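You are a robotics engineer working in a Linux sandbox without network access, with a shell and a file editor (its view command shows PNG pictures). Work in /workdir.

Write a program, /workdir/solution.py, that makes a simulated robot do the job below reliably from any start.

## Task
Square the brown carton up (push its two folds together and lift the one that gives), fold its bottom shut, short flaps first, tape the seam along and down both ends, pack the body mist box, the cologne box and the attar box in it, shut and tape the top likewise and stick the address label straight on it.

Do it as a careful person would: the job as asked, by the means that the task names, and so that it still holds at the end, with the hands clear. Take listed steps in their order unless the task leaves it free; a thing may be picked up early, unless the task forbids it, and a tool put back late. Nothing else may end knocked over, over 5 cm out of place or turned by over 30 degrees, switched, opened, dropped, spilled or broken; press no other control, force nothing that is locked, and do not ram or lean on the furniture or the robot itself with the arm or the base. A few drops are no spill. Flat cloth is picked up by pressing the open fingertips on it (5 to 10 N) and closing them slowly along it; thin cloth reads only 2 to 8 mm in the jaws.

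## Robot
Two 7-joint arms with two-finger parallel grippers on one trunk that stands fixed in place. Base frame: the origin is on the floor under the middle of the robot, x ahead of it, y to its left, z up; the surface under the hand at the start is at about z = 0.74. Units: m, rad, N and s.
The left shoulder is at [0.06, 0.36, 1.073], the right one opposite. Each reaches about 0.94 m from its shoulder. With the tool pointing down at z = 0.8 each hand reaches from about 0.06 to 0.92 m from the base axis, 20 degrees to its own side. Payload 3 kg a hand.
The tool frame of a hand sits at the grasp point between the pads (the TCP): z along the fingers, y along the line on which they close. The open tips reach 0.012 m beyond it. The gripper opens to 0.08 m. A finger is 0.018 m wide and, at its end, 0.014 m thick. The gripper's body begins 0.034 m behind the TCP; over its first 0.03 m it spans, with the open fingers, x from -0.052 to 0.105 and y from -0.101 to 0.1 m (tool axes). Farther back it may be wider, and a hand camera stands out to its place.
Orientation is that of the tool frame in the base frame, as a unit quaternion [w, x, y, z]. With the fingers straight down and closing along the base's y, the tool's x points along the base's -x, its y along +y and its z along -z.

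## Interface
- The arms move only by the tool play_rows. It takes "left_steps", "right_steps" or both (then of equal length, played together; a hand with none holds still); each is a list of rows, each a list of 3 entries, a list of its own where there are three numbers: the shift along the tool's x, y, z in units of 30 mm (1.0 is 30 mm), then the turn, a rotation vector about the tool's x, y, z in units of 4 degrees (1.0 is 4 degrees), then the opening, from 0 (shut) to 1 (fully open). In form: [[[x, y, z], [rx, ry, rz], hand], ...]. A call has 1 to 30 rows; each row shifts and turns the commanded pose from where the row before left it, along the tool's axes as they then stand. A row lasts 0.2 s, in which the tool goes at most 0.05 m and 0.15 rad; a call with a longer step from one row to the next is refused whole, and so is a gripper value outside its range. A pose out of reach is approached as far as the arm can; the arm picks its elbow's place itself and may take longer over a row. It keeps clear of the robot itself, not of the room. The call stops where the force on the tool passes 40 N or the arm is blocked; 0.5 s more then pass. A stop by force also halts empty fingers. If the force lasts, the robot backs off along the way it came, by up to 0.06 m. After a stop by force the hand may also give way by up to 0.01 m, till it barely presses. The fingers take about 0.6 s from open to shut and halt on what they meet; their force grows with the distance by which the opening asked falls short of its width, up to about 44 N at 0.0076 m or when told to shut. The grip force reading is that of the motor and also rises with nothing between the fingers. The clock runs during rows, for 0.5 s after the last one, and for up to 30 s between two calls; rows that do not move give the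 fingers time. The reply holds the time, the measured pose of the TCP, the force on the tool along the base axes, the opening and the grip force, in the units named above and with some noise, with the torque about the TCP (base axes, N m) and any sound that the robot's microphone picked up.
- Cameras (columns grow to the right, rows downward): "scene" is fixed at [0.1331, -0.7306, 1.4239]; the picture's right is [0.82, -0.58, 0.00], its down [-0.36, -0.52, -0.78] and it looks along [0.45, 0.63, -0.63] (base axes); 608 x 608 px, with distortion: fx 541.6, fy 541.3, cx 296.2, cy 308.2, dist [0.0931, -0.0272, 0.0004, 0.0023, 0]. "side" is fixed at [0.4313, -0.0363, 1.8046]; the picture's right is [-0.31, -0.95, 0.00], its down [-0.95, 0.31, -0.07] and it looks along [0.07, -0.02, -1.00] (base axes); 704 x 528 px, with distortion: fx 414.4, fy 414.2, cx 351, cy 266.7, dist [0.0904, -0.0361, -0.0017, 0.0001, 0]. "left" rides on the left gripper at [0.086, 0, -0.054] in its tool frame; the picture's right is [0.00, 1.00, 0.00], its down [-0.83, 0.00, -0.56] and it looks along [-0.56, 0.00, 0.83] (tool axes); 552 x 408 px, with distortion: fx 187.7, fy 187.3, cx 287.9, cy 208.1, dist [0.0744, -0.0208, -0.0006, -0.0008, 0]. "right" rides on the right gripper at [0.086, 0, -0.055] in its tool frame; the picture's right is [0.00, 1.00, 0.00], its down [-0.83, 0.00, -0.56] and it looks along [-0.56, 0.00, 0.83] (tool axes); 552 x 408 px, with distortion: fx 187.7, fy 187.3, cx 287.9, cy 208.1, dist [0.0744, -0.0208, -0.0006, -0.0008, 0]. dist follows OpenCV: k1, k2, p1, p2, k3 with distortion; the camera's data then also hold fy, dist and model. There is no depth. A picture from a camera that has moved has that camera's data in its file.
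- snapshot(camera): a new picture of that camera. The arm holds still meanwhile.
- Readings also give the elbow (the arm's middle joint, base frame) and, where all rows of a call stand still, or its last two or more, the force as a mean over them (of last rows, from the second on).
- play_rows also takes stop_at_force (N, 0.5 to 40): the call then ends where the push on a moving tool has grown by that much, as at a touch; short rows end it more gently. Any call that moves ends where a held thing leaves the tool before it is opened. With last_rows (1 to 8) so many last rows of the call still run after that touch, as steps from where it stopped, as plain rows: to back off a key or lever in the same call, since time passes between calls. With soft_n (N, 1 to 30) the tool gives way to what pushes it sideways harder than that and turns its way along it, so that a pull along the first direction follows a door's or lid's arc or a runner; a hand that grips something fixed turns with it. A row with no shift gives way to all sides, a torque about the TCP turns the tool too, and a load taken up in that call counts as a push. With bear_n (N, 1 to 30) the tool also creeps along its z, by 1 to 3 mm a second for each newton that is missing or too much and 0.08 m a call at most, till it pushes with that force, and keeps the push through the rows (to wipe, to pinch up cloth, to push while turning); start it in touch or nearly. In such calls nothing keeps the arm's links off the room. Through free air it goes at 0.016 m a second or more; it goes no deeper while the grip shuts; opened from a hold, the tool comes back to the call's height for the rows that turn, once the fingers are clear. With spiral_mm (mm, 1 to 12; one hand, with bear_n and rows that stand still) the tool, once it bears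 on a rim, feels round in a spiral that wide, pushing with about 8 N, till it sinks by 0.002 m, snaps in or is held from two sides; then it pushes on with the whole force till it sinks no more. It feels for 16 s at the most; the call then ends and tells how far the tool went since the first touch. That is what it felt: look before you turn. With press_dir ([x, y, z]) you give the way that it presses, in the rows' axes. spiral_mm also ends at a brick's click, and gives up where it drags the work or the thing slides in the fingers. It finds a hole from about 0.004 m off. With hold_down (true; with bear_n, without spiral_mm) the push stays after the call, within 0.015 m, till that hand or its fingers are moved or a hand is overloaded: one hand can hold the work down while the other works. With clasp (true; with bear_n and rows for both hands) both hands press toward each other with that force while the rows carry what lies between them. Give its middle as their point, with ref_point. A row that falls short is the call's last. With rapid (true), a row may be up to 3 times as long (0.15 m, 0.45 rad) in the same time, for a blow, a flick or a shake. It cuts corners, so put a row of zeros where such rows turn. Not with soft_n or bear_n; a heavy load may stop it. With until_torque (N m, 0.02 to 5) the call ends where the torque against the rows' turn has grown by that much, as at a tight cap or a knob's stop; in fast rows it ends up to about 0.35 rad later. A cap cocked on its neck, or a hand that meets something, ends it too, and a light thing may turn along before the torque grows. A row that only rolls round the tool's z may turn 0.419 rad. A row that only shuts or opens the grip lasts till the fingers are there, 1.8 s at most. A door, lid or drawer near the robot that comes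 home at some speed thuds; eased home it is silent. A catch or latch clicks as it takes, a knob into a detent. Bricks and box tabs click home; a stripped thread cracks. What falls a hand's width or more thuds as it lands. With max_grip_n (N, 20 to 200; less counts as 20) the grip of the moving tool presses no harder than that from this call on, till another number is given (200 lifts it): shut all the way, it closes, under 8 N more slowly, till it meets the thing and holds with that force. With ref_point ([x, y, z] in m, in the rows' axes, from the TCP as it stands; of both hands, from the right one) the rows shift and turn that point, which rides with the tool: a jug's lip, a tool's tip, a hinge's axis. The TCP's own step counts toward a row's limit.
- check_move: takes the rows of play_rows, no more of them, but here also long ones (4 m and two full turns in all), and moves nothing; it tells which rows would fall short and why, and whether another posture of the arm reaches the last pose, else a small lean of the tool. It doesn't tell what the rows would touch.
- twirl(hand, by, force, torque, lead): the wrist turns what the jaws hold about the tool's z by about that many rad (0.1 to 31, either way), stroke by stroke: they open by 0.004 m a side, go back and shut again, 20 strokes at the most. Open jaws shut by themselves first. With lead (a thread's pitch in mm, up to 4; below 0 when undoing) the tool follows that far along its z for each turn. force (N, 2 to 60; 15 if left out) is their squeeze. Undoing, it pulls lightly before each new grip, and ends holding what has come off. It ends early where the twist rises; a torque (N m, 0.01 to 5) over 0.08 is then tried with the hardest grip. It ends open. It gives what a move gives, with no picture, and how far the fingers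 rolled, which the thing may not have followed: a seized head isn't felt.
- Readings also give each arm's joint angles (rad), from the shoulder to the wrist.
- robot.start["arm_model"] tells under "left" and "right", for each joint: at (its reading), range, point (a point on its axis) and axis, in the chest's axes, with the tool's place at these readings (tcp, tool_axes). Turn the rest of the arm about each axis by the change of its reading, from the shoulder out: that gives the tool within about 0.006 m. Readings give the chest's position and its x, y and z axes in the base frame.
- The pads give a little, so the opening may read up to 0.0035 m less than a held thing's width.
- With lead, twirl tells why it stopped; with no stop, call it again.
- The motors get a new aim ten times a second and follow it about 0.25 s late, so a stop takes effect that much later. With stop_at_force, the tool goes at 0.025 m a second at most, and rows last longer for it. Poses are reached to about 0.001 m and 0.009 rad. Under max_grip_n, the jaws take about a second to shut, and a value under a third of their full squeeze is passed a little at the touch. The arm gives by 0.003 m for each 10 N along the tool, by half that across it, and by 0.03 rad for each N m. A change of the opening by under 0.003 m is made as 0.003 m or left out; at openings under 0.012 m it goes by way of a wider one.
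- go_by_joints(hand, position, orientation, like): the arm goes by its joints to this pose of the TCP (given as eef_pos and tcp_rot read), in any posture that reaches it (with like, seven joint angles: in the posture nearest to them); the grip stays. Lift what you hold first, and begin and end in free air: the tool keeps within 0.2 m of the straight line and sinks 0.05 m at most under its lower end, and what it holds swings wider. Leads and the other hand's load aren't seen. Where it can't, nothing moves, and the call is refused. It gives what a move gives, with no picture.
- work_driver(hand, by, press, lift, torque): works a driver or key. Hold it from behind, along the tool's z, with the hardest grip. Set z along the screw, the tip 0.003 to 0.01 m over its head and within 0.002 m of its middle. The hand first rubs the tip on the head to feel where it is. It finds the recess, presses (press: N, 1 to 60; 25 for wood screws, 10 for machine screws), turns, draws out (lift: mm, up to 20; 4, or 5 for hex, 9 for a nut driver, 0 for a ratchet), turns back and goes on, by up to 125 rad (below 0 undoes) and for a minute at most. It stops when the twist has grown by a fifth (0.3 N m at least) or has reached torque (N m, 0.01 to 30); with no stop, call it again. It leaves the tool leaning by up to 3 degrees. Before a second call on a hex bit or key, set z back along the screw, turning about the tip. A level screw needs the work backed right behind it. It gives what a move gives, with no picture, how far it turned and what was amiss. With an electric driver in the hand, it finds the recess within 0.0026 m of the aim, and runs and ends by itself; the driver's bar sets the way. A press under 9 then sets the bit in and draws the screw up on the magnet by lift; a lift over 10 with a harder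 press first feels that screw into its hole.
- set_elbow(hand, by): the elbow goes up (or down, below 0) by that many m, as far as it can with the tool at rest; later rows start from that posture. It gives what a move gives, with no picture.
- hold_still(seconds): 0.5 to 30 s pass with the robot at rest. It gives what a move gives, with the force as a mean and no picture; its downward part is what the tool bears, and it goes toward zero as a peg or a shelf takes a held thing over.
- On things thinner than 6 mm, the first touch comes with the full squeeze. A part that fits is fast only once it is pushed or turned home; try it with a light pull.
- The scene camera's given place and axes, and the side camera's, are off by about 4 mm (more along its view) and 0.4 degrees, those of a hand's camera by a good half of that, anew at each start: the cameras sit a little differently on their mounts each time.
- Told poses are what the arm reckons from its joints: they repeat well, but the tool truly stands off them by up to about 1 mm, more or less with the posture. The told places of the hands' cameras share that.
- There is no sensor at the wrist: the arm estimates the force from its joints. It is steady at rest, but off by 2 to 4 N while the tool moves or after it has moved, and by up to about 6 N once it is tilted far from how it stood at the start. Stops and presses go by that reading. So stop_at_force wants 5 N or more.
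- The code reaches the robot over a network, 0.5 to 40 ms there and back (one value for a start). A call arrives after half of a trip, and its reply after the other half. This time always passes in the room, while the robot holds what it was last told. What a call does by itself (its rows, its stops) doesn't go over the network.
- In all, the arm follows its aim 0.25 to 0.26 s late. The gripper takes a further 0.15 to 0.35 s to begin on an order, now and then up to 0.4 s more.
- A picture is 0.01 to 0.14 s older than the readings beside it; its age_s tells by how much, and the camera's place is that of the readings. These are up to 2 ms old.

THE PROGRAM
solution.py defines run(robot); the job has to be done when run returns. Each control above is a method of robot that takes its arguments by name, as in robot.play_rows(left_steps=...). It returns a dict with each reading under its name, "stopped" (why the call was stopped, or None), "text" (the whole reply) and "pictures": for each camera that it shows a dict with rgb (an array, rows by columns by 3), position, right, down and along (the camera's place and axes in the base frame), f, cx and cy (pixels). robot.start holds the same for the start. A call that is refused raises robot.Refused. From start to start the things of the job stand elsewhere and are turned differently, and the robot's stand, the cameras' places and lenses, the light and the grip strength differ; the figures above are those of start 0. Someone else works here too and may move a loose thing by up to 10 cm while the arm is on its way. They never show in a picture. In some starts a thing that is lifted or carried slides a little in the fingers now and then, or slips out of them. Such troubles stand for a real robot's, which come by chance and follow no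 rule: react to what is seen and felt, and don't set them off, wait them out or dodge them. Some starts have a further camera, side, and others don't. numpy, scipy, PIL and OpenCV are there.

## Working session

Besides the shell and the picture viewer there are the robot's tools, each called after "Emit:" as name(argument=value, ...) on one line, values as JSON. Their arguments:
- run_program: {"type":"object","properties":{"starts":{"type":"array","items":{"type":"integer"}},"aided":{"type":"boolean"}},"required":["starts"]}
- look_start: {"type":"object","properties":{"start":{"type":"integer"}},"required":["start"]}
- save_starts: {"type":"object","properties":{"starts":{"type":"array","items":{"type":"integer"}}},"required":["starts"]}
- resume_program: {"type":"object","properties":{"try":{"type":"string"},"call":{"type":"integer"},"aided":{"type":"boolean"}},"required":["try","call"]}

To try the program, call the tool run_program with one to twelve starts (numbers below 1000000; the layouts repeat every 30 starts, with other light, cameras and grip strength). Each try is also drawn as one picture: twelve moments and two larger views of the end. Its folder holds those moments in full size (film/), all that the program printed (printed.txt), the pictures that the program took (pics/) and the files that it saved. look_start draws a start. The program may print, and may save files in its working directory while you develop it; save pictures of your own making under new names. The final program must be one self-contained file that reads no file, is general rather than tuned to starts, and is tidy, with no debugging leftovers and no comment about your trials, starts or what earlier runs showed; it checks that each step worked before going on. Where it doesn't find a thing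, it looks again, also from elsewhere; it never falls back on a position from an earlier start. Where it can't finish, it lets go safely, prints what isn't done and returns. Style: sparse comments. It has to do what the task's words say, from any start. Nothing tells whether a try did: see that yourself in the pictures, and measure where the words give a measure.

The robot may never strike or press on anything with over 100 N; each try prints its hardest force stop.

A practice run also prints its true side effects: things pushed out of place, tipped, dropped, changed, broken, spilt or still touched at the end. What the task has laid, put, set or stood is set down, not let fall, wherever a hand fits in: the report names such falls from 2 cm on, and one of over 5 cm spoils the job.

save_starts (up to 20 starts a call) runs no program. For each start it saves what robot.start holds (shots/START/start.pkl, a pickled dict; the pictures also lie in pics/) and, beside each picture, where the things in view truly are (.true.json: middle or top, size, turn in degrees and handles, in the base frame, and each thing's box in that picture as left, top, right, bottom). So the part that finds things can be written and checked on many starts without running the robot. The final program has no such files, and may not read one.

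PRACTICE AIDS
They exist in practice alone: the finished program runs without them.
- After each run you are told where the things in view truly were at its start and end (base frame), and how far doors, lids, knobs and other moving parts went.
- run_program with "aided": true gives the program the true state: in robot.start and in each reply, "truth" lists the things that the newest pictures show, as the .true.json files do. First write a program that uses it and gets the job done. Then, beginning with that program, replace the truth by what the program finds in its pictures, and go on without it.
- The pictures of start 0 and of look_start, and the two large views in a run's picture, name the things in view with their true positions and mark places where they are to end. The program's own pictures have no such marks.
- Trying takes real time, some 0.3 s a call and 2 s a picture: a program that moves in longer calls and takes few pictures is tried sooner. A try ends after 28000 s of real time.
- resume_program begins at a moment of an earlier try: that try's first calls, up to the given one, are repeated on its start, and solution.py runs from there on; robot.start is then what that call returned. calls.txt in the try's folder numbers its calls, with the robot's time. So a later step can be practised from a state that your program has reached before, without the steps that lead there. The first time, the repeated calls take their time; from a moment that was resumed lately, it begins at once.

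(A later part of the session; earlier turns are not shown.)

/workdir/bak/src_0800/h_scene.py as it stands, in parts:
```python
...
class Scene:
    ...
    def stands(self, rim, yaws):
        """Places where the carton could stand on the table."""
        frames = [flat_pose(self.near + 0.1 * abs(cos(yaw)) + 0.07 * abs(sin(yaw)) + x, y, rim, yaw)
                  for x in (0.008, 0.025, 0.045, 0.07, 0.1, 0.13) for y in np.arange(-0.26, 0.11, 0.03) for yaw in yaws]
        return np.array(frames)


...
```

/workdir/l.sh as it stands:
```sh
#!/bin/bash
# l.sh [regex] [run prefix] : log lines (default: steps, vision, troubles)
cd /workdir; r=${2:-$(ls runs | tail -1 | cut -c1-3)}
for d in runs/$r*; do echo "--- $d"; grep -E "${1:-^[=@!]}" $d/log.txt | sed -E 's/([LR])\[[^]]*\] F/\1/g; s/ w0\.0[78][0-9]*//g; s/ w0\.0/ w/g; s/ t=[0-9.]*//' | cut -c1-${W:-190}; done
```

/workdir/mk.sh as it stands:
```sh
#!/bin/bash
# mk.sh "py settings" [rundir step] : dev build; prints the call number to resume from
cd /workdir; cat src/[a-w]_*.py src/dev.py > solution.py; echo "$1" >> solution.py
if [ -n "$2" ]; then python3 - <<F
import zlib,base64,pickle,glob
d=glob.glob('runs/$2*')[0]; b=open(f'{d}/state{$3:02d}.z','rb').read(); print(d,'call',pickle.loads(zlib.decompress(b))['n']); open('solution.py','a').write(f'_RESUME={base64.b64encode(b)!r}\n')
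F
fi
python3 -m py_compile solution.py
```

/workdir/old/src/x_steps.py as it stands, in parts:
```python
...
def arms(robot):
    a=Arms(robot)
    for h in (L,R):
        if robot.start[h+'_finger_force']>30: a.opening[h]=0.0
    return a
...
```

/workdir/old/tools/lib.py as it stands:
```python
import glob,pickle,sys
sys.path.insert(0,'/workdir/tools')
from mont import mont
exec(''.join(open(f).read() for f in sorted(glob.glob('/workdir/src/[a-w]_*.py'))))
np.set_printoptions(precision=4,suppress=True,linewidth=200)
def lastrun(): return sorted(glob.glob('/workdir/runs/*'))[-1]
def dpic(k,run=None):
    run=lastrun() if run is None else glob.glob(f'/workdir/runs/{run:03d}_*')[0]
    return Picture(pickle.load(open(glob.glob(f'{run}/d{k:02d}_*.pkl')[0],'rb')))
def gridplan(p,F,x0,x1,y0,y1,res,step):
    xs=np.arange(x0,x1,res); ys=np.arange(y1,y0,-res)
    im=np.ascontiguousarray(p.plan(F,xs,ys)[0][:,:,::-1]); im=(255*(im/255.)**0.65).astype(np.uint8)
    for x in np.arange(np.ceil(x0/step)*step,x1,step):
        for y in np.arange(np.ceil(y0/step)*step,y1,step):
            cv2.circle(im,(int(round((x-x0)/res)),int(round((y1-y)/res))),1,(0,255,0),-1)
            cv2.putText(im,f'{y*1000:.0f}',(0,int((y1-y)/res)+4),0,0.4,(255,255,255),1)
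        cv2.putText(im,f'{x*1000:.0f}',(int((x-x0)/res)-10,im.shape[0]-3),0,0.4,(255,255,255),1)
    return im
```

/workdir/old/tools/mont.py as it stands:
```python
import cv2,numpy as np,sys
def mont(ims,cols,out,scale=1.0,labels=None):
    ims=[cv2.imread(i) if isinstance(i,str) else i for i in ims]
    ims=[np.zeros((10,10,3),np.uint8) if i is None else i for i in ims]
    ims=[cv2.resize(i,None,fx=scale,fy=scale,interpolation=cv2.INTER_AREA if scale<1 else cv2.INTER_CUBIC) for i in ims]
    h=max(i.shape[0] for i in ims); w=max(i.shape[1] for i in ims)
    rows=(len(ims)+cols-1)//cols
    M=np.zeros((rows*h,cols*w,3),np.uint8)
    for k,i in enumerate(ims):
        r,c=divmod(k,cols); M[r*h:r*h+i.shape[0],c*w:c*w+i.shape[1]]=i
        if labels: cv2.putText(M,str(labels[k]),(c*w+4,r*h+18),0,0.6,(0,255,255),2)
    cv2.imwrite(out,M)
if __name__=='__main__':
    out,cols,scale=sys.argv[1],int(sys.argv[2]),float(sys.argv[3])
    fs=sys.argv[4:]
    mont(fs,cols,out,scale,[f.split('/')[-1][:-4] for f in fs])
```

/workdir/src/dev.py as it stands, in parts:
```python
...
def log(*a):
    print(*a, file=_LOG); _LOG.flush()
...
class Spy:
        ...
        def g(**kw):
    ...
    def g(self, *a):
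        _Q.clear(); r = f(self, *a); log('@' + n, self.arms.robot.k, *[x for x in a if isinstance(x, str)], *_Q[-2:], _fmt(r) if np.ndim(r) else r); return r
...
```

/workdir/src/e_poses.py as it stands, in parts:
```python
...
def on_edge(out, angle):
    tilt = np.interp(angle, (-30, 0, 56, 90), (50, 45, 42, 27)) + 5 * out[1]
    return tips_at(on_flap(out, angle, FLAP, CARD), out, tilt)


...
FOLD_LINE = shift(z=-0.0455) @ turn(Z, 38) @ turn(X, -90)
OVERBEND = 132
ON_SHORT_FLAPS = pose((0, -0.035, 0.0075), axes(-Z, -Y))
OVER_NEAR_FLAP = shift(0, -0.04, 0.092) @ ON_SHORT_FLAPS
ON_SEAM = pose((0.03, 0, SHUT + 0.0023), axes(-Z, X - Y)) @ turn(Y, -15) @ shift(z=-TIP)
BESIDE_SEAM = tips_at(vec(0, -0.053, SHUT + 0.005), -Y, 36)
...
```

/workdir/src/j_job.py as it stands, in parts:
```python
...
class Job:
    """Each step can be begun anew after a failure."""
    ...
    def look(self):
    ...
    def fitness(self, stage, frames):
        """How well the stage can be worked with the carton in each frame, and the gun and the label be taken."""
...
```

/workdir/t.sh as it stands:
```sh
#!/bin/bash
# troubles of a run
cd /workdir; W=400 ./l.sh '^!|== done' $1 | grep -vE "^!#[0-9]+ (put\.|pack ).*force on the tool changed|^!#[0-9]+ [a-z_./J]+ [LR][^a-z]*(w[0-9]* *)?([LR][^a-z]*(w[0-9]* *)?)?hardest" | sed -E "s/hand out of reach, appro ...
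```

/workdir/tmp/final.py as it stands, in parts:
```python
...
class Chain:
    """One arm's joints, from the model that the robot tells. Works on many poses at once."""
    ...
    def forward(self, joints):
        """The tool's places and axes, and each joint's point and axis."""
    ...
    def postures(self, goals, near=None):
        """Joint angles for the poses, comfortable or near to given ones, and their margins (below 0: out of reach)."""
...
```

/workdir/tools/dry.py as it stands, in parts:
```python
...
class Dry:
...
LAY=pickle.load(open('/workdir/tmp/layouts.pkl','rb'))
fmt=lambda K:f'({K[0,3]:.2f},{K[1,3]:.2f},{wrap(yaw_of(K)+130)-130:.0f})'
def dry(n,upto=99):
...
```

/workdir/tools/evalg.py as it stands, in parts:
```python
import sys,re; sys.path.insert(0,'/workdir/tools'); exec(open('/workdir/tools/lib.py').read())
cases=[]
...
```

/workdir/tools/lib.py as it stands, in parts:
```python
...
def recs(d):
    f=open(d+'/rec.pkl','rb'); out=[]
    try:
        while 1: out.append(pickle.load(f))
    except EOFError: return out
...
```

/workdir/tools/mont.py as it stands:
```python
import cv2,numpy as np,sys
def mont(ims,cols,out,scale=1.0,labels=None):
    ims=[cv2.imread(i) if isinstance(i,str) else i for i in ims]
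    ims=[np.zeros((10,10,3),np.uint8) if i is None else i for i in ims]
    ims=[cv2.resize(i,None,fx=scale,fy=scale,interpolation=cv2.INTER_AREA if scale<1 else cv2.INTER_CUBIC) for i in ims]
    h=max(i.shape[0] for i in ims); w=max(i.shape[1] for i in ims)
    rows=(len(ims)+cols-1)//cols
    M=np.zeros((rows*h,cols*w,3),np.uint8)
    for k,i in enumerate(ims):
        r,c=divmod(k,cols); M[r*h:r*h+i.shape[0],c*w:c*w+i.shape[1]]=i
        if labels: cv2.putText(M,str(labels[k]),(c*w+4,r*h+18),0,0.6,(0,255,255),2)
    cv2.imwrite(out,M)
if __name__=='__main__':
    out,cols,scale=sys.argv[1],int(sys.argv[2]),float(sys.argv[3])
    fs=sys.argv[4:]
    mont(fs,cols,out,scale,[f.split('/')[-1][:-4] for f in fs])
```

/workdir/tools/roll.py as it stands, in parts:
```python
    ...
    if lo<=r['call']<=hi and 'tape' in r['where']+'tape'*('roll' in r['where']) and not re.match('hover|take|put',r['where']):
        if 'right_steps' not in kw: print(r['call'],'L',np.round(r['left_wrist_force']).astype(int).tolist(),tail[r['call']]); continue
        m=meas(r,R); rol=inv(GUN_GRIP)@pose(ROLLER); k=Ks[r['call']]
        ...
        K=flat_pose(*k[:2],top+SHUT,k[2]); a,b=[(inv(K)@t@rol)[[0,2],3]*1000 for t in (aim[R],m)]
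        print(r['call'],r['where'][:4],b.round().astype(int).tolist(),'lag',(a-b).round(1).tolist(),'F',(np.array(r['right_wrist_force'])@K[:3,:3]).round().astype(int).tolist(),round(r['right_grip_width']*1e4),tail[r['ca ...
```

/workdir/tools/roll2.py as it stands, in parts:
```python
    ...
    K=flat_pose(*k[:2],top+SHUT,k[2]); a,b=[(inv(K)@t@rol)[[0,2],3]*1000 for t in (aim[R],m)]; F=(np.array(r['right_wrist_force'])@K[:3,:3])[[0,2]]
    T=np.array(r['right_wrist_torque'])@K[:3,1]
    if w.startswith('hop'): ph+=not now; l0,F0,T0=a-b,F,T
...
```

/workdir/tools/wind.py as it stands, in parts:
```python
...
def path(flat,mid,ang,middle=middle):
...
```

```bash
cd /workdir && grep -h "^== 1 " runs/083_start134/log.txt; awk '/^== 10/,0' runs/083_start134/log.txt | grep -B8 -m1 "^!#" | cut -c1-260; W=170 ./t.sh 083 | head -30
```

```text
== 1 squaring the carton up call 7 real 32 b(0.432,0.010,-144) e(0.432,0.010,-144) p(0.442,0.070,-141) t(0.416,0.171,-163) t(0.446,0.070,-73)
#420 hold_seam.shut t=761.4 R[0.4793,-0.3302,1.0998] F[2,0,-2] w0.0796 
#421 hold_seam.shut t=764.0 L[0.3851,0.1664,0.9587] F[1,1,2] w0.0797 
#422 hold_seam.shut/J t=765.5 L[0.3848,0.1662,0.9589] F[1,0,0] w0.0797 
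#423 hold_seam.shut t=766.9 L[0.3848,0.1663,0.9144] F[1,1,2] w0.0797 
#424 hold_seam.shut t=770.0 L[0.3851,0.1654,0.8617] F[0,1,9] w0.0448 | bt=87 ft=87
#425 hold.hold_seam t=771.1 L[0.3853,0.1654,0.8594] F[0,0,9] w0.0448 
#426 hold.hold_seam t=772.2 L[0.3852,0.1654,0.8585] F[-1,-2,11] w0.0448 | bt=90 ft=90 lt=90 rt=90
#427 hold.hold_seam t=773.4 L[0.3852,0.1654,0.8584] F[-2,-2,14] w0.0448 
!#428 hold.hold_seam t=774.5 L[0.3858,0.1642,0.8582] F[-5,5,14] w0.045 stopped in row 3 (left hand): the force on the tool passed its limit at 44 N (the readings are from after the stop); the commanded pose is n | attar =[410,184,761]y-164t0 cologn=[466,190,76
--- runs/083_start132
!FAILED the carton does not stand as it should fold_short measure_carton
!FAILED the carton does not stand as it should fold_short measure_carton
!FAILED the carton does not stand as it should fold_short measure_carton
!STOP 2 KeyError(Failed('the carton does not stand as it should'))
--- runs/083_start134
!#428 hold.hold_seam L[-5,5,14] w45 the force on the tool passed its limit at 44 N (the readings are from after the stop); the commanded pose is n | attar =[410,184,761]y
!FAILED the force on the tool passed its limit a shut hold_seam hold
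!#446 look_from.measure_carton R[4,0,-2] the force on the tool passed its limit at 48 N (the readings are from after the stop); the commanded pose is n | attar =[411,182,
!FAILED the force on the tool passed its limit a shut hold_seam measure_carton look_from reach travel
!#464 look_from.measure_carton R[3,0,-2] the force on the tool passed its limit at 53 N (the readings are from after the stop); the commanded pose is n | attar =[412,180,
!FAILED the force on the tool passed its limit a shut hold_seam measure_carton look_from reach travel
!STOP 10 KeyError(Failed('the force on the tool passed its limit at 53 N (the r
--- runs/083_start138
!#23 carry.put L[0,-2,1] w45 SLIP | body m=[368,130,758]y-147t0
!FAILED SLIP park put carry rise
== done real 1379
```

```bash
cd /workdir; cat > tmp/t2.py <<'E'
import glob,re
for f in sorted(glob.glob('/workdir/runs/0[78]*/log.txt')):
    ls=[l for l in open(f) if re.match(r'!?#\d+ erect ',l)]
    if len(ls)<5: continue
    o=[]
    for l in ls[-4:]:
        F=re.findall(r'F\[(.*?)\]',l); c=re.search(r'carton=\[(.*?)\]y(-?\d+)t(\d+)',l); rw=re.search(r'rw=(\d+)',l)
        try: fy=eval(F[0])[1]-eval(F[1])[1]
        except: fy=0
        o.append(f"{fy:3d} "+(f"z{eval(c[1])[2]}t{c[3]}" if c else '-')+(f' rw{rw[1]}' if rw else ''))
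    print(f.split('/')[-2].replace('start',''),' |'.join(o))
E
python3 tmp/t2.py | awk '!s[substr($1,5)]++ || /^08[3]|^077|^079/' | head -60
```

```text
072_90  10 z926t47 rw135 |  8 z986t83 |  7 z881t90 |  1 z861t90 rw97
072_91  14 z925t46 rw135 | 13 z1000t90 | 15 z882t90 |  0 z861t90 rw97
072_92  14 z926t47 rw135 | 16 z998t90 | 17 z880t90 |  3 z861t90 rw97
072_93   7 z925t47 rw135 |  6 z1002t90 |  8 z885t90 | -4 z861t90 rw98
072_94   6 z926t46 rw135 |  8 z998t90 | 10 z881t90 | -1 z861t90 rw98
072_95  13 z926t47 rw135 | 11 z1004t90 | 12 z887t90 | -3 z861t90 rw98
072_96   9 z925t47 rw135 |  8 z987t83 |  6 z882t90 | -4 z861t90 rw98
072_97  10 z926t46 rw135 |  8 z1000t90 | 12 z883t90 | -2 z861t90 rw97
072_98  12 z926t46 rw135 |  9 z987t83 |  9 z883t90 | -3 z861t90 rw98
072_99   8 z925t46 rw135 |  6 z984t83 |  6 z880t90 | -4 z861t90 rw98
073_100  15 z926t46 rw135 | 14 z987t83 |  9 z882t90 |  0 z861t90 rw98
073_101  12 z926t46 rw135 | 15 z998t90 | 12 z882t91 |  2 z861t90 rw98
073_102   7 z926t46 rw135 | 11 z999t89 | 12 z883t89 |  1 z861t90 rw97
073_103   7 z926t46 rw135 |  8 z987t83 |  6 z882t90 | -4 z861t90 rw98
073_104   8 z925t46 rw135 |  9 z1000t90 | 10 z882t90 |  0 z861t90 rw98
073_105  13 z926t46 rw135 | 11 z999t90 | 10 z881t90 |  0 z861t90 rw97
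073_106  11 z926t47 rw135 |  9 z987t83 |  9 z882t90 |  0 z861t90 rw98
073_107   9 z925t46 rw135 |  8 z998t90 |  8 z881t90 | -4 z861t90 rw97
073_108   4 z926t47 rw135 |  1 z999t90 |  3 z881t90 | -8 z861t90 rw98
073_109   4 z925t46 rw135 |  5 z999t90 |  3 z882t90 | -7 z861t90 rw97
077_110  17 z926t46 rw135 | 15 z987t83 | 15 z882t90 |  2 z861t90 rw98
077_111  16 z926t46 rw135 | 14 z985t83 | 12 z881t90 |  4 z861t90 rw97
077_113   9 z926t46 rw135 |  9 z986t83 |  9 z881t90 | -3 z861t90 rw98
077_114   4 z926t46 rw135 |  3 z1001t90 |  9 z884t90 | -4 z861t90 rw97
077_115   6 z925t46 rw135 | 10 z988t83 |  8 z884t90 | -2 z861t90 rw98
077_116   8 z925t46 rw135 | 12 z987t83 |  9 z882t90 |  0 z861t90 rw98
077_117  12 z925t47 rw135 | 11 z985t83 | 10 z881t90 |  0 z861t90 rw97
077_118   9 z926t46 rw135 |  8 z988t83 |  7 z882t90 | -2 z861t90 rw98
077_119   9 z925t47 rw135 | 11 z986t84 |  9 z882t91 | -2 z861t90 rw97
079_106   6 z925t46 rw134 |  3 z986t83 |  4 z880t90 |  1 z861t90 rw97
079_110   7 z925t46 rw134 |  4 z987t83 |  5 z880t90 |  3 z861t90 rw97
079_112   8 z926t46 rw134 |  8 z986t83 |  1 z879t90 |  0 z861t90 rw97
079_114   0 z926t46 rw134 | -2 z998t90 | -2 z880t90 | -5 z861t90 rw96
079_116   2 z926t46 rw135 |  4 z985t83 |  4 z879t90 | -2 z861t90 rw97
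079_117   8 z925t46 rw134 |  0 z986t84 |  2 z881t91 | -1 z861t90 rw97
079_118   2 z925t46 rw134 | -1 z986t83 | -1 z879t90 | -2 z861t90 rw96
079_40   6 z925t47 rw134 |  3 z986t83 |  3 z881t90 | -1 z861t90 rw96
079_97   0 z926t46 rw135 | -1 z985t83 |  1 z880t90 | -3 z861t90 rw96
080_120   2 z925t46 rw134 |  3 z984t83 |  1 z878t91 |  0 z861t90 rw96
080_121   6 z926t46 rw134 |  4 z1000t90 |  3 z882t90 | -1 z861t90 rw96
080_122   4 z926t46 rw134 |  2 z999t90 |  2 z880t90 |  0 z861t90 rw97
080_123   2 z926t46 rw134 |  1 z1000t89 |  2 z882t90 |  1 z861t90 rw98
081_124   5 z926t47 rw134 |  2 z986t83 |  0 z880t90 | -1 z861t90 rw96
081_125   8 z926t46 rw134 |  5 z1000t90 |  6 z882t90 |  2 z861t90 rw97
081_126   5 z926t46 rw134 |  3 z987t83 |  3 z882t91 | -1 z861t90 rw96
083_132   9 z926t46 rw134 |  4 z945t65 |  5 z880t86 rw120 | -2 z877t83 rw82
083_134  10 z925t47 rw135 |  9 z991t87 |  7 z879t90 |  7 z861t90 rw97
083_138  -2 z926t46 rw134 | -4 z998t90 | -2 z879t90 |-10 z861t90 rw97
```

```bash
cd /workdir && grep -A4 -m3 -E "^!?#[0-9]+ erect " runs/077_start112/log.txt | cut -c1-330 | head -9; grep -n "OVERBEND" runs/077_start112/solution.py; grep -E "^!?#[0-9]+ erect " runs/079_start112/log.txt | cut -c1-200; python3 - <<'E'
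exec(open('/workdir/tools/lib.py').read())
for d in '083_start132','079_start112','077_start113','077_start110':
    print(d)
    rs=[r for n,k,r in recs('/workdir/runs/'+d) if r['where']=='erect']
    for r in rs[-5:]:
        print(' ',r['call'],round(np.linalg.norm(np.subtract(r['left_eef_pos'],r['right_eef_pos']))*1000,1),r['left_wrist_force'],r['right_wrist_force'],r['left_wrist_torque'],r['right_wrist_torque'])
E
```

```text
#91 erect t=153.2 L[0.5149,0.1545,0.9827] F[0,5,0] w0.0497 R[0.5167,-0.1957,0.9879] F[0,-6,-2] w0.05 | carton=[516,46,950]y-90t12 rw=33
!#92 erect t=158.6 L[0.5296,0.086,0.9913] F[2,4,-1] w0.05 R[0.5311,-0.0866,0.9906] F[3,-4,-1] w0.05 stopped in row 23 (right hand): the force on the tool passed its limit at 40 N (the readings are from after the stop); the commanded pose is | carton=[532,3,926]y-90t47 rw=135
!FAILED stopped in row 23 (right hand): the force on the tool passed its limit erect both
pic 17 fail scene 
#94 put_down.let_go t=162.4 L[0.5305,0.0862,0.9162] F[1,1,0] w0.0497 R[0.5308,-0.0868,0.9158] F[2,-3,1] w0.05 | carton=[533,4,851]y-89t47
!#95 put_down.let_go t=164.2 L[0.5296,0.0867,0.8946] F[0,2,-3] w0.05 R[0.5307,-0.0874,0.8953] F[0,-4,1] w0.05 stopped in row 6 (right hand): the force on the tool changed by as much as was asked; the commanded pose now lies on the row's line, as far  | carton=[538,2,836]y-84t47
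596:OVERBEND = 134
1204:ERECTING = pair_keys(0.05, FOLD_LINE @ between_folds(OVERBEND), FOLD_LINE @ between_folds(60, gap_width=0.02))
1705:            self.middle @ between_folds(OVERBEND)], speed=0.08, spin=0.5)
1709:        arms.both([frame @ between_folds(OVERBEND) for frame in frames], speed=0.08, spin=0.5)
1710:        arms.both([line @ between_folds(OVERBEND), line @ between_folds(60, gap_width=0.02)], speed=0.04)
#90 erect t=154.6 L[0.5178,0.1568,0.986] F[1,4,2] w0.0497 R[0.5183,-0.1937,0.9897] F[2,-3,-1] w0.05 | carton=[519,49,953]y-90t12 rw=32
#91 erect t=159.3 L[0.5297,0.1016,0.9905] F[3,2,-3] w0.0497 R[0.5299,-0.1013,0.9911] F[2,-4,0] w0.05 | carton=[531,16,927]y-90t44 rw=122
#92 erect t=160.9 L[0.5301,0.0867,0.9903] F[0,3,-2] w0.0497 R[0.53,-0.0866,0.991] F[3,-5,-1] w0.05 | carton=[531,3,926]y-90t46 rw=134
#93 erect t=164.6 L[0.5213,0.087,0.9988] F[0,4,-3] w0.05 R[0.5206,-0.0873,0.9992] F[3,-4,-2] w0.05 | carton=[457,4,986]y-136t83
#94 erect t=168.2 L[0.4317,0.0853,0.8825] F[-1,1,-3] w0.0497 R[0.4404,-0.0885,0.8832] F[3,0,0] w0.05 | carton=[371,-1,879]y-133t90
#95 erect t=171.8 L[0.4263,0.1784,0.8625] F[0,0,-1] w0.0497 R[0.4447,-0.1812,0.8629] F[1,0,1] w0.05 | carton=[380,33,861]y-124t90 rw=97
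083_start132
  92 202.8 [1.6, 2.8, -2.4] [0.2, -6.6, -1.3] [0.24, 0.21, -0.06] [0.24, -0.29, -0.09]
  93 174.1 [0.4, 2.7, -2.5] [2.0, -6.2, -1.2] [0.11, 0.13, 0.1] [0.23, -0.14, 0.01]
  94 174.7 [0.8, 0.8, -4.5] [0.2, -2.7, -0.4] [-0.09, 0.15, -0.07] [0.08, -0.09, -0.06]
  95 174.4 [1.0, 3.3, -2.1] [0.9, -1.7, -1.6] [0.14, 0.18, 0.06] [0.06, 0.14, 0.15]
  96 361.1 [-0.8, -0.4, -4.0] [0.7, 1.8, 0.5] [-0.05, 0.19, -0.06] [0.04, 0.17, -0.11]
079_start112
  91 202.9 [2.8, 1.6, -2.6] [1.6, -4.0, 0.0] [-0.04, -0.19, -0.22] [-0.4, -0.26, -0.11]
  92 173.3 [-0.2, 3.3, -1.8] [2.7, -5.0, -1.4] [0.1, -0.1, 0.13] [-0.1, -0.24, 0.01]
  93 174.3 [0.2, 3.5, -2.7] [3.3, -3.8, -1.5] [0.14, -0.11, 0.19] [-0.19, -0.2, 0.14]
  94 174.0 [-0.8, 0.8, -3.3] [3.2, 0.0, -0.5] [-0.09, -0.31, 0.24] [-0.37, -0.13, 0.01]
  95 360.1 [-0.3, 0.2, -1.2] [1.2, -0.2, 0.9] [0.08, -0.37, 0.27] [-0.29, -0.09, -0.16]
077_start113
  105 350.5 [0.0, 3.1, -0.1] [2.3, -3.1, -1.3] [0.01, -0.02, 0.04] [-0.09, 0.25, 0.23]
  106 171.7 [-0.9, 5.3, -0.4] [-0.3, -3.7, -2.7] [-0.19, 0.31, -0.12] [-0.18, 0.1, 0.61]
  107 171.6 [-0.8, 5.8, -0.6] [1.9, -3.4, -4.2] [-0.12, 0.19, -0.12] [0.14, 0.34, 0.71]
  108 171.8 [-3.0, 4.9, 0.1] [3.6, -4.2, -3.9] [-0.2, 0.13, 0.01] [0.08, 0.35, 0.79]
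  109 360.2 [-0.3, -1.2, -0.1] [1.3, 2.0, -0.9] [-0.2, 0.0, -0.19] [-0.12, 0.45, 0.76]
077_start110
  82 350.3 [-0.5, 6.8, -2.1] [-0.9, -3.4, 0.9] [-0.48, -0.18, 0.02] [-0.24, -0.05, -0.01]
  83 171.6 [0.9, 8.7, -4.6] [-3.2, -8.2, -0.6] [-0.88, 0.28, 0.2] [-0.19, 0.16, -0.52]
  84 171.3 [1.5, 9.1, -6.0] [-1.7, -6.4, 1.9] [-0.75, 0.11, 0.04] [-0.33, 0.22, -0.37]
  85 171.3 [2.6, 9.1, -4.2] [-5.0, -5.7, 0.0] [-0.59, 0.22, 0.34] [-0.24, 0.28, -0.47]
  86 360.4 [-0.1, 4.3, -3.5] [-0.6, 2.0, 1.4] [-0.63, 0.08, 0.22] [-0.25, 0.27, -0.32]
```

```bash
cd /workdir && sed -i 's/^OVERBEND = 132/OVERBEND = 134/' src/e_poses.py && python3 - <<'E'
exec(open('/workdir/tools/lib.py').read())
rs=[r for n,k,r in recs('/workdir/runs/083_start134')]
for r in rs:
    if r['call'] in (423,424,425,426,427,428,443,444,445,446,463,464):
        print(r['call'],r['where'][:10],np.round(r['left_joint angles'],2).tolist(),np.round(r['left_elbow'],2).tolist(),'R',r['right_eef_pos'],np.round(r['left_wrist_force']).tolist(), (r['stopped'] or '')[:32])
E
python3 tools/mont.py /workdir/tmp/a.png 3 0.7 runs/083_start134/*fail*png; python3 -c "
import pickle,glob
s=pickle.load(open(sorted(glob.glob('/workdir/shots/*/start.pkl'))[0],'rb')); print(s['arm_model']['left']['range'])"
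```

```text
423 hold_seam. [0.33, -0.27, 0.27, 2.94, 0.22, 0.21, -0.09] [0.04, 0.34, 1.4] R [0.4792, -0.3295, 1.0998] [1.0, 1.0, 2.0] 
424 hold_seam. [0.17, -0.04, 0.4, 2.95, 0.05, -0.03, 0.02] [0.12, 0.32, 1.39] R [0.4793, -0.3295, 1.0998] [-0.0, 1.0, 9.0] 
425 hold.hold_ [0.12, -0.04, 0.43, 2.94, 0.01, -0.04, 0.05] [0.12, 0.32, 1.39] R [0.4793, -0.3295, 1.0998] [-0.0, 0.0, 9.0] 
426 hold.hold_ [0.1, -0.03, 0.44, 2.94, -0.0, -0.04, 0.06] [0.12, 0.32, 1.39] R [0.4792, -0.3296, 1.0998] [-1.0, -2.0, 11.0] 
427 hold.hold_ [0.09, -0.03, 0.45, 2.94, -0.02, -0.04, 0.08] [0.12, 0.32, 1.39] R [0.4792, -0.3296, 1.0998] [-2.0, -2.0, 14.0] 
428 hold.hold_ [0.06, -0.03, 0.42, 2.93, -0.23, -0.03, 0.24] [0.12, 0.32, 1.39] R [0.4791, -0.3295, 1.0999] [-5.0, 5.0, 14.0] stopped in row 3 (left hand): th
443 hold_seam. [0.11, -0.05, 0.44, 2.94, 0.0, -0.02, 0.07] [0.12, 0.32, 1.39] R [0.4798, -0.3284, 1.0995] [0.0, 1.0, 9.0] 
444 hold.hold_ [0.07, -0.04, 0.48, 2.94, -0.05, -0.03, 0.1] [0.12, 0.32, 1.39] R [0.4798, -0.3284, 1.0995] [-0.0, 0.0, 9.0] 
445 hold.hold_ [0.03, -0.03, 0.51, 2.94, -0.09, -0.03, 0.13] [0.12, 0.32, 1.39] R [0.4795, -0.3284, 1.0997] [-4.0, 5.0, 19.0] 
446 look_from. [-0.04, -0.03, 0.56, 2.93, -0.16, -0.03, 0.19] [0.12, 0.32, 1.39] R [0.4768, -0.2218, 1.105] [-1.0, -3.0, 10.0] stopped in row 5 (left hand): th
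463 hold.hold_ [0.0, -0.02, 0.52, 2.93, -0.16, -0.02, 0.19] [0.12, 0.32, 1.39] R [0.4798, -0.3278, 1.1004] [-2.0, 2.0, 17.0] 
464 look_from. [-0.04, -0.02, 0.55, 2.92, -0.24, -0.02, 0.25] [0.13, 0.32, 1.39] R [0.476, -0.1626, 1.1085] [-1.0, -7.0, 17.0] stopped in row 7 (left hand): th
[[-2.86234, 2.86234], [-1.72788, 1.72788], [-2.86234, 2.86234], [0.10472, 3.03687], [-2.86234, 2.86234], [-0.57596, 3.12414], [-3.64774, 2.07694]]
```

```bash
cd /workdir && cat > tools/sing.py <<'E'
exec(open('/workdir/tools/lib.py').read())
s=pickle.load(open(sorted(glob.glob('/workdir/shots/*/start.pkl'))[0],'rb'))
ch={h:Chain(s['arm_model'][h],s['chest position']) for h in HANDS}
def sig(h,q):
    p,r,pts,dirs=ch[h].forward(np.array(q)); c=np.concatenate([np.cross(dirs,p[:,None]-pts),dirs],2)
    return np.linalg.svd(c,compute_uv=False)[:,-1]
out={}
for d in sorted(sum((glob.glob(f'/workdir/runs/{p}*') for p in sys.argv[1:]),[])):
    if not os.path.exists(d+'/rec.pkl'): continue
    rs=recs(d)
    for h in HANDS:
        x=[r for n,k,r in rs if h+'_steps' in k]
        if not x: continue
        v=sig(h,[r[h+'_joint angles'] for r in x])
        for r,a in zip(x,v):
            o=out.setdefault((h[0],r['where']),{}); k=d.split('start')[1]
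            if a<o.get(k,(9,))[0]: o[k]=(a,r[h+'_joint angles'])
for key,o in sorted(out.items(),key=lambda e:min(v[0] for v in e[1].values()))[:22]:
    b=sorted(o.items(),key=lambda e:e[1][0]); print(*key,*[f'{k}:{v[0]:.3f}' for k,v in b[:5]],'med',f'{b[len(b)//2][1][0]:.3f}',np.round(b[0][1][1],1).tolist())
E
python3 tools/sing.py 069 07 08
```

```text
r fetch_gun.find_lost 106:0.000 114:0.001 118:0.001 91:0.034 117:0.052 med 0.052 [0.0, 1.0, -0.1, 0.5, 0.1, 1.7, -0.2]
r back_off.let_go 114:0.000 106:0.000 118:0.001 110:0.001 91:0.004 med 0.166 [0.5, 1.0, 0.2, 0.5, -0.1, 1.7, -0.4]
r put_down.let_go 106:0.000 114:0.000 118:0.001 110:0.001 91:0.004 med 0.179 [0.3, 1.0, 0.1, 0.5, -0.1, 1.6, 0.2]
r draw_out.fetch_gun 110:0.001 91:0.004 105:0.133 med 0.004 [0.5, 1.3, 0.3, 0.5, -0.2, 1.0, -0.1]
l draw_out.park 40:0.003 115:0.095 med 0.095 [0.8, 1.1, 0.2, 0.5, 0.0, 1.2, 0.3]
l put_down.let_go 40:0.003 134:0.008 125:0.035 124:0.037 110:0.060 med 0.097 [0.8, 1.1, 0.2, 0.5, 0.0, 1.2, 0.3]
l back_off.let_go 40:0.003 110:0.053 124:0.056 115:0.067 125:0.070 med 0.118 [0.8, 1.1, 0.2, 0.5, 0.0, 1.2, 0.3]
l hold.hold_seam 134:0.010 104:0.022 111:0.042 93:0.044 122:0.044 med 0.068 [0.1, -0.0, 0.4, 2.9, -0.2, -0.0, 0.2]
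l hold_seam.shut 134:0.018 104:0.023 93:0.044 138:0.044 111:0.044 med 0.069 [0.1, -0.0, 0.5, 2.9, -0.0, -0.0, 0.1]
l carry_by_walls.settle 124:0.024 125:0.030 110:0.057 126:0.067 med 0.057 [1.0, -0.2, 0.1, 2.9, 1.5, -0.0, -1.4]
l roll_tape.tape 40:0.024 95:0.030 102:0.031 125:0.034 92:0.034 med 0.045 [1.5, -0.2, -0.6, 2.7, 1.4, -0.0, -1.5]
l carry_by_walls.shut 125:0.025 124:0.029 110:0.050 126:0.064 med 0.050 [0.6, 0.0, 0.5, 2.7, 1.4, -0.1, -1.3]
l fold_long.shut 105:0.025 95:0.027 138:0.028 125:0.028 110:0.028 med 0.039 [1.0, -0.6, -0.1, 3.0, 1.3, -0.0, -1.4]
l hold.roll_tape 102:0.032 92:0.032 122:0.033 107:0.034 125:0.034 med 0.055 [2.0, -0.2, -1.3, 2.9, 0.1, -0.3, -0.4]
r back_off 106:0.036 91:0.073 105:0.075 med 0.073 [-2.2, 0.1, 1.9, 2.3, 0.1, 0.2, -3.5]
r grasp.fetch_gun 91:0.045 106:0.072 114:0.090 117:0.122 110:0.153 med 0.122 [-0.2, 0.1, -0.1, 3.0, 0.3, 0.0, -3.4]
l splay 134:0.047 94:0.066 113:0.070 115:0.070 121:0.070 med 0.079 [0.7, -0.0, 0.0, 2.7, 1.7, 0.1, -1.8]
l look_from.hover 116:0.048 56:0.057 134:0.058 112:0.061 103:0.061 med 0.068 [0.4, 0.9, 0.4, 0.8, 0.2, 1.6, 0.6]
l is_taped.g 116:0.049 56:0.062 126:0.083 106:0.087 96:0.090 med 0.128 [0.5, 0.9, 0.4, 0.8, -0.2, 1.6, -2.5]
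l look_from.is_taped 116:0.049 56:0.060 126:0.083 106:0.086 96:0.091 med 0.167 [0.5, 0.9, 0.4, 0.8, -0.2, 1.6, -2.5]
l look_from.measure_carton 116:0.052 56:0.062 104:0.067 125:0.068 95:0.069 med 0.118 [0.4, 0.9, 0.4, 0.8, -0.1, 1.7, -2.5]
r tape.shut 116:0.053 56:0.070 102:0.085 92:0.089 126:0.090 med 0.098 [-0.2, 0.7, -0.1, 0.8, 0.0, 1.6, -0.1]
```

```bash
cd /workdir && cat > tools/sigs.py <<'E'
import sys; _src=open('/workdir/tools/dry.py').read().split("if __name__==")[0]; exec(_src)
def sig(ch,t):
    q,m=ch.postures(t); p,r,pts,dirs=ch.forward(q); c=np.concatenate([np.cross(dirs,p[:,None]-pts),dirs],2)
    return np.linalg.svd(c,compute_uv=False)[0,-1]
def one(n):
    global LAYOUT
    LAYOUT=LAY[n]; d=Dry(n); job=Job(d); d.job=job; d.step=0; job.look(); o=[]
    for st in 'bottom','top':
        K=job.stands[st]; ch=job.arms.chains[L]
        o.append(f"{fmt(K)} {job.fitness(st,K[None])[0]:.2f} "+' '.join(f'{sig(ch,K@t)*1000:.0f}' for t in (ON_SHORT_FLAPS,OVER_NEAR_FLAP,on_edge(-Y,-15),on_edge(-Y,28),on_edge(-Y,88),ON_SEAM,BESIDE_SEAM)))
    return f'{n} '+' | '.join(o)+f" p{job.fitness('pack',job.stands['pack'][None])[0]:.2f}"
if __name__=='__main__':
    import multiprocessing as mp
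    with mp.Pool(2) as p: print('\n'.join(p.map(one,list(map(int,sys.argv[1:])) or range(30),1)))
E
./mk.sh "_FAILS=4"; time OMP_NUM_THREADS=1 timeout 570 python3 tools/sigs.py | tee tmp/sigs0.txt
```

```text
0 (0.46,-0.02,-149) 0.80 191 201 81 73 104 146 60 | (0.50,0.10,-176) 0.98 203 213 201 189 154 97 172 p1.00
1 (0.43,0.02,-144) 0.80 180 204 67 60 82 122 49 | (0.50,0.16,-181) 1.00 203 220 222 214 171 88 197 p1.00
2 (0.42,0.04,-144) 0.65 177 204 67 63 84 114 54 | (0.44,0.10,-163) 0.89 161 196 125 121 90 47 115 p1.00
3 (0.42,0.04,-144) 0.69 179 204 68 64 84 115 54 | (0.44,0.10,-160) 0.90 157 194 116 112 82 49 108 p1.00
4 (0.42,0.03,-144) 0.71 177 203 66 60 81 116 50 | (0.49,0.18,-181) 1.00 199 220 218 209 168 77 195 p1.00
5 (0.42,-0.03,-144) 0.46 179 197 57 41 73 139 30 | (0.45,0.21,-176) 0.85 175 203 182 172 134 50 160 p0.80
6 (0.49,-0.07,-152) 0.83 191 192 85 77 135 179 62 | (0.54,0.07,-181) 1.00 208 209 222 208 178 138 194 p1.00
7 (0.43,0.02,-144) 0.79 180 204 67 60 82 122 49 | (0.47,0.09,-168) 0.92 180 205 151 144 113 64 132 p1.00
8 (0.48,-0.05,-152) 0.81 193 196 89 81 126 167 66 | (0.46,0.09,-165) 0.92 177 203 141 134 104 62 124 p1.00
9 (0.50,-0.08,-157) 0.79 188 189 107 99 153 186 83 | (0.53,0.08,-179) 1.00 209 211 223 204 170 122 187 p1.00
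10 (0.43,0.01,-144) 0.81 182 203 67 57 81 128 46 | (0.46,0.09,-165) 0.92 177 203 141 134 104 62 124 p1.00
11 (0.47,-0.04,-149) 0.82 192 198 77 69 111 158 55 | (0.49,0.17,-179) 0.93 195 218 209 199 159 74 184 p1.00
12 (0.43,0.01,-144) 0.81 182 203 67 58 81 128 46 | (0.46,0.09,-168) 0.90 177 204 149 142 111 60 131 p1.00
13 (0.45,-0.00,-147) 0.79 187 203 76 68 93 134 56 | (0.50,0.10,-176) 0.99 203 214 201 189 154 97 172 p1.00
14 (0.43,0.01,-144) 0.82 181 203 67 57 81 127 46 | (0.42,0.17,-163) 0.45 147 179 117 116 89 15 112 p0.65
15 (0.42,0.03,-144) 0.77 178 204 67 61 82 118 51 | (0.45,0.10,-163) 0.90 164 198 127 123 92 49 116 p1.00
16 (0.48,-0.05,-152) 0.82 193 196 89 81 126 167 66 | (0.56,0.05,-184) 1.00 202 203 215 205 184 159 197 p1.00
17 (0.46,-0.02,-147) 0.78 190 201 73 65 98 147 52 | (0.47,0.09,-168) 0.92 180 205 151 144 113 64 132 p1.00
18 (0.41,0.03,-144) 0.64 175 203 65 59 81 115 50 | (0.44,0.10,-160) 0.90 157 194 116 112 82 49 108 p1.00
19 (0.34,-0.12,-120) 0.44 168 172 61 90 113 180 78 | (0.45,0.18,-179) 0.84 173 206 189 178 140 55 165 p0.84
20 (0.47,-0.03,-149) 0.81 192 199 79 71 109 154 58 | (0.51,0.09,-176) 0.99 205 213 203 190 156 103 172 p1.00
21 (0.48,-0.05,-152) 0.81 193 196 89 81 126 167 66 | (0.45,0.21,-176) 0.84 174 202 181 171 134 49 159 p1.00
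22 (0.47,-0.04,-149) 0.82 192 198 77 69 111 158 55 | (0.45,0.10,-163) 0.91 167 199 130 125 94 52 117 p0.98
23 (0.47,-0.04,-149) 0.82 192 198 77 69 111 158 55 | (0.45,0.10,-163) 0.91 167 199 130 125 94 52 117 p0.98
24 (0.43,0.01,-144) 0.81 181 203 67 57 81 127 46 | (0.46,0.09,-165) 0.92 177 203 141 134 104 62 124 p1.00
25 (0.46,-0.02,-149) 0.81 191 201 81 73 104 146 60 | (0.49,0.18,-181) 1.00 199 220 218 209 168 77 195 p1.00
26 (0.65,0.04,-200) -0.09 164 156 158 163 164 187 164 | (0.60,-0.08,-200) 0.64 155 157 169 166 159 184 165 p1.00
27 (0.46,-0.02,-149) 0.81 191 201 81 74 105 146 60 | (0.49,0.18,-181) 1.00 199 220 218 209 168 78 195 p1.00
28 (0.51,-0.10,-157) 0.83 183 185 103 96 160 190 79 | (0.51,0.10,-179) 1.00 206 214 217 203 165 106 184 p1.00
29 (0.48,-0.05,-152) 0.81 193 196 89 81 126 167 66 | (0.54,0.07,-181) 1.00 208 209 223 208 177 134 193 p1.00
real	2m55.711s
user	5m34.896s
sys	0m0.683s
```

```bash
cd /workdir && cat > tools/seq.py <<'E'
# compact call sequence of a try: counts of moves between snapshots
import sys,itertools
for d in sys.argv[1:]:
    rows=[l.split() for l in open(f'/workdir/runs/{d}/calls.txt')]; rows=[r for r in rows if r[3]!='go_by_joints']
    print(d,' '.join((f'{len(g)}' if k=='play_rows' else f's{len(g)}@{g[0][0]}') for k,g in ((k,list(g)) for k,g in itertools.groupby(rows,lambda r:r[3]))))
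E
python3 tools/seq.py 082_start138 | tr ' ' '\n' | sed 's/s1@.*/s/; s/s2@/S@/' | tr '\n' ' '; echo; python3 tools/seq.py 082_start139 | tr ' ' '\n' | sed 's/s1@.*/s/; s/s2@.*/S/' | tr '\n' ' '
```

```text
082_start138 2 S@3 1 S@6 2 S@10 3 s 2 s 14 s 2 s 14 s 2 s 13 S@70 1 S@73 13 S@88 2 S@92 15 S@111 6 S@121 1 S@124 8 S@135 14 S@153 10 s 1 s 2 s 2 s 7 s 41 s 4 s 3 s 3 S@240 16 S@261 8 S@272 11 S@288 3 s 2 s 13 s 3 s 2 s 13 s 3 s 2 s 13 s 2 S@356 7 S@366 6 S@374 1 S@377 8 S@388 14 S@405 9 s 1 s 2 s 2 s 6 s 33 S@469 3 s 4 s 9 s 1 s 2 s 2 s 6 s 43 s 4 s 3 s 3 S@567 3 s 4 s 11 s 32 s 2 
082_start139 2 S 1 S 2 S 3 s 2 s 14 s 2 s 14 s 2 s 23 S 2 S 15 S 6 S 1 S 8 S 14 S 11 s 1 s 2 s 2 s 7 s 44 s 4 s 3 s 1 s 3 S 16 S 8 S 11 S 3 s 2 s 13 s 3 s 2 s 13 s 3 s 2 s 13 s 2 S 7 S 6 S 1 S 8 S 14 S 11 s 1 s 2 s 2 s 6 s 43 s 4 s 3 s 1 s 3 S 3 s 4 s 11 s 29 s 2 
```

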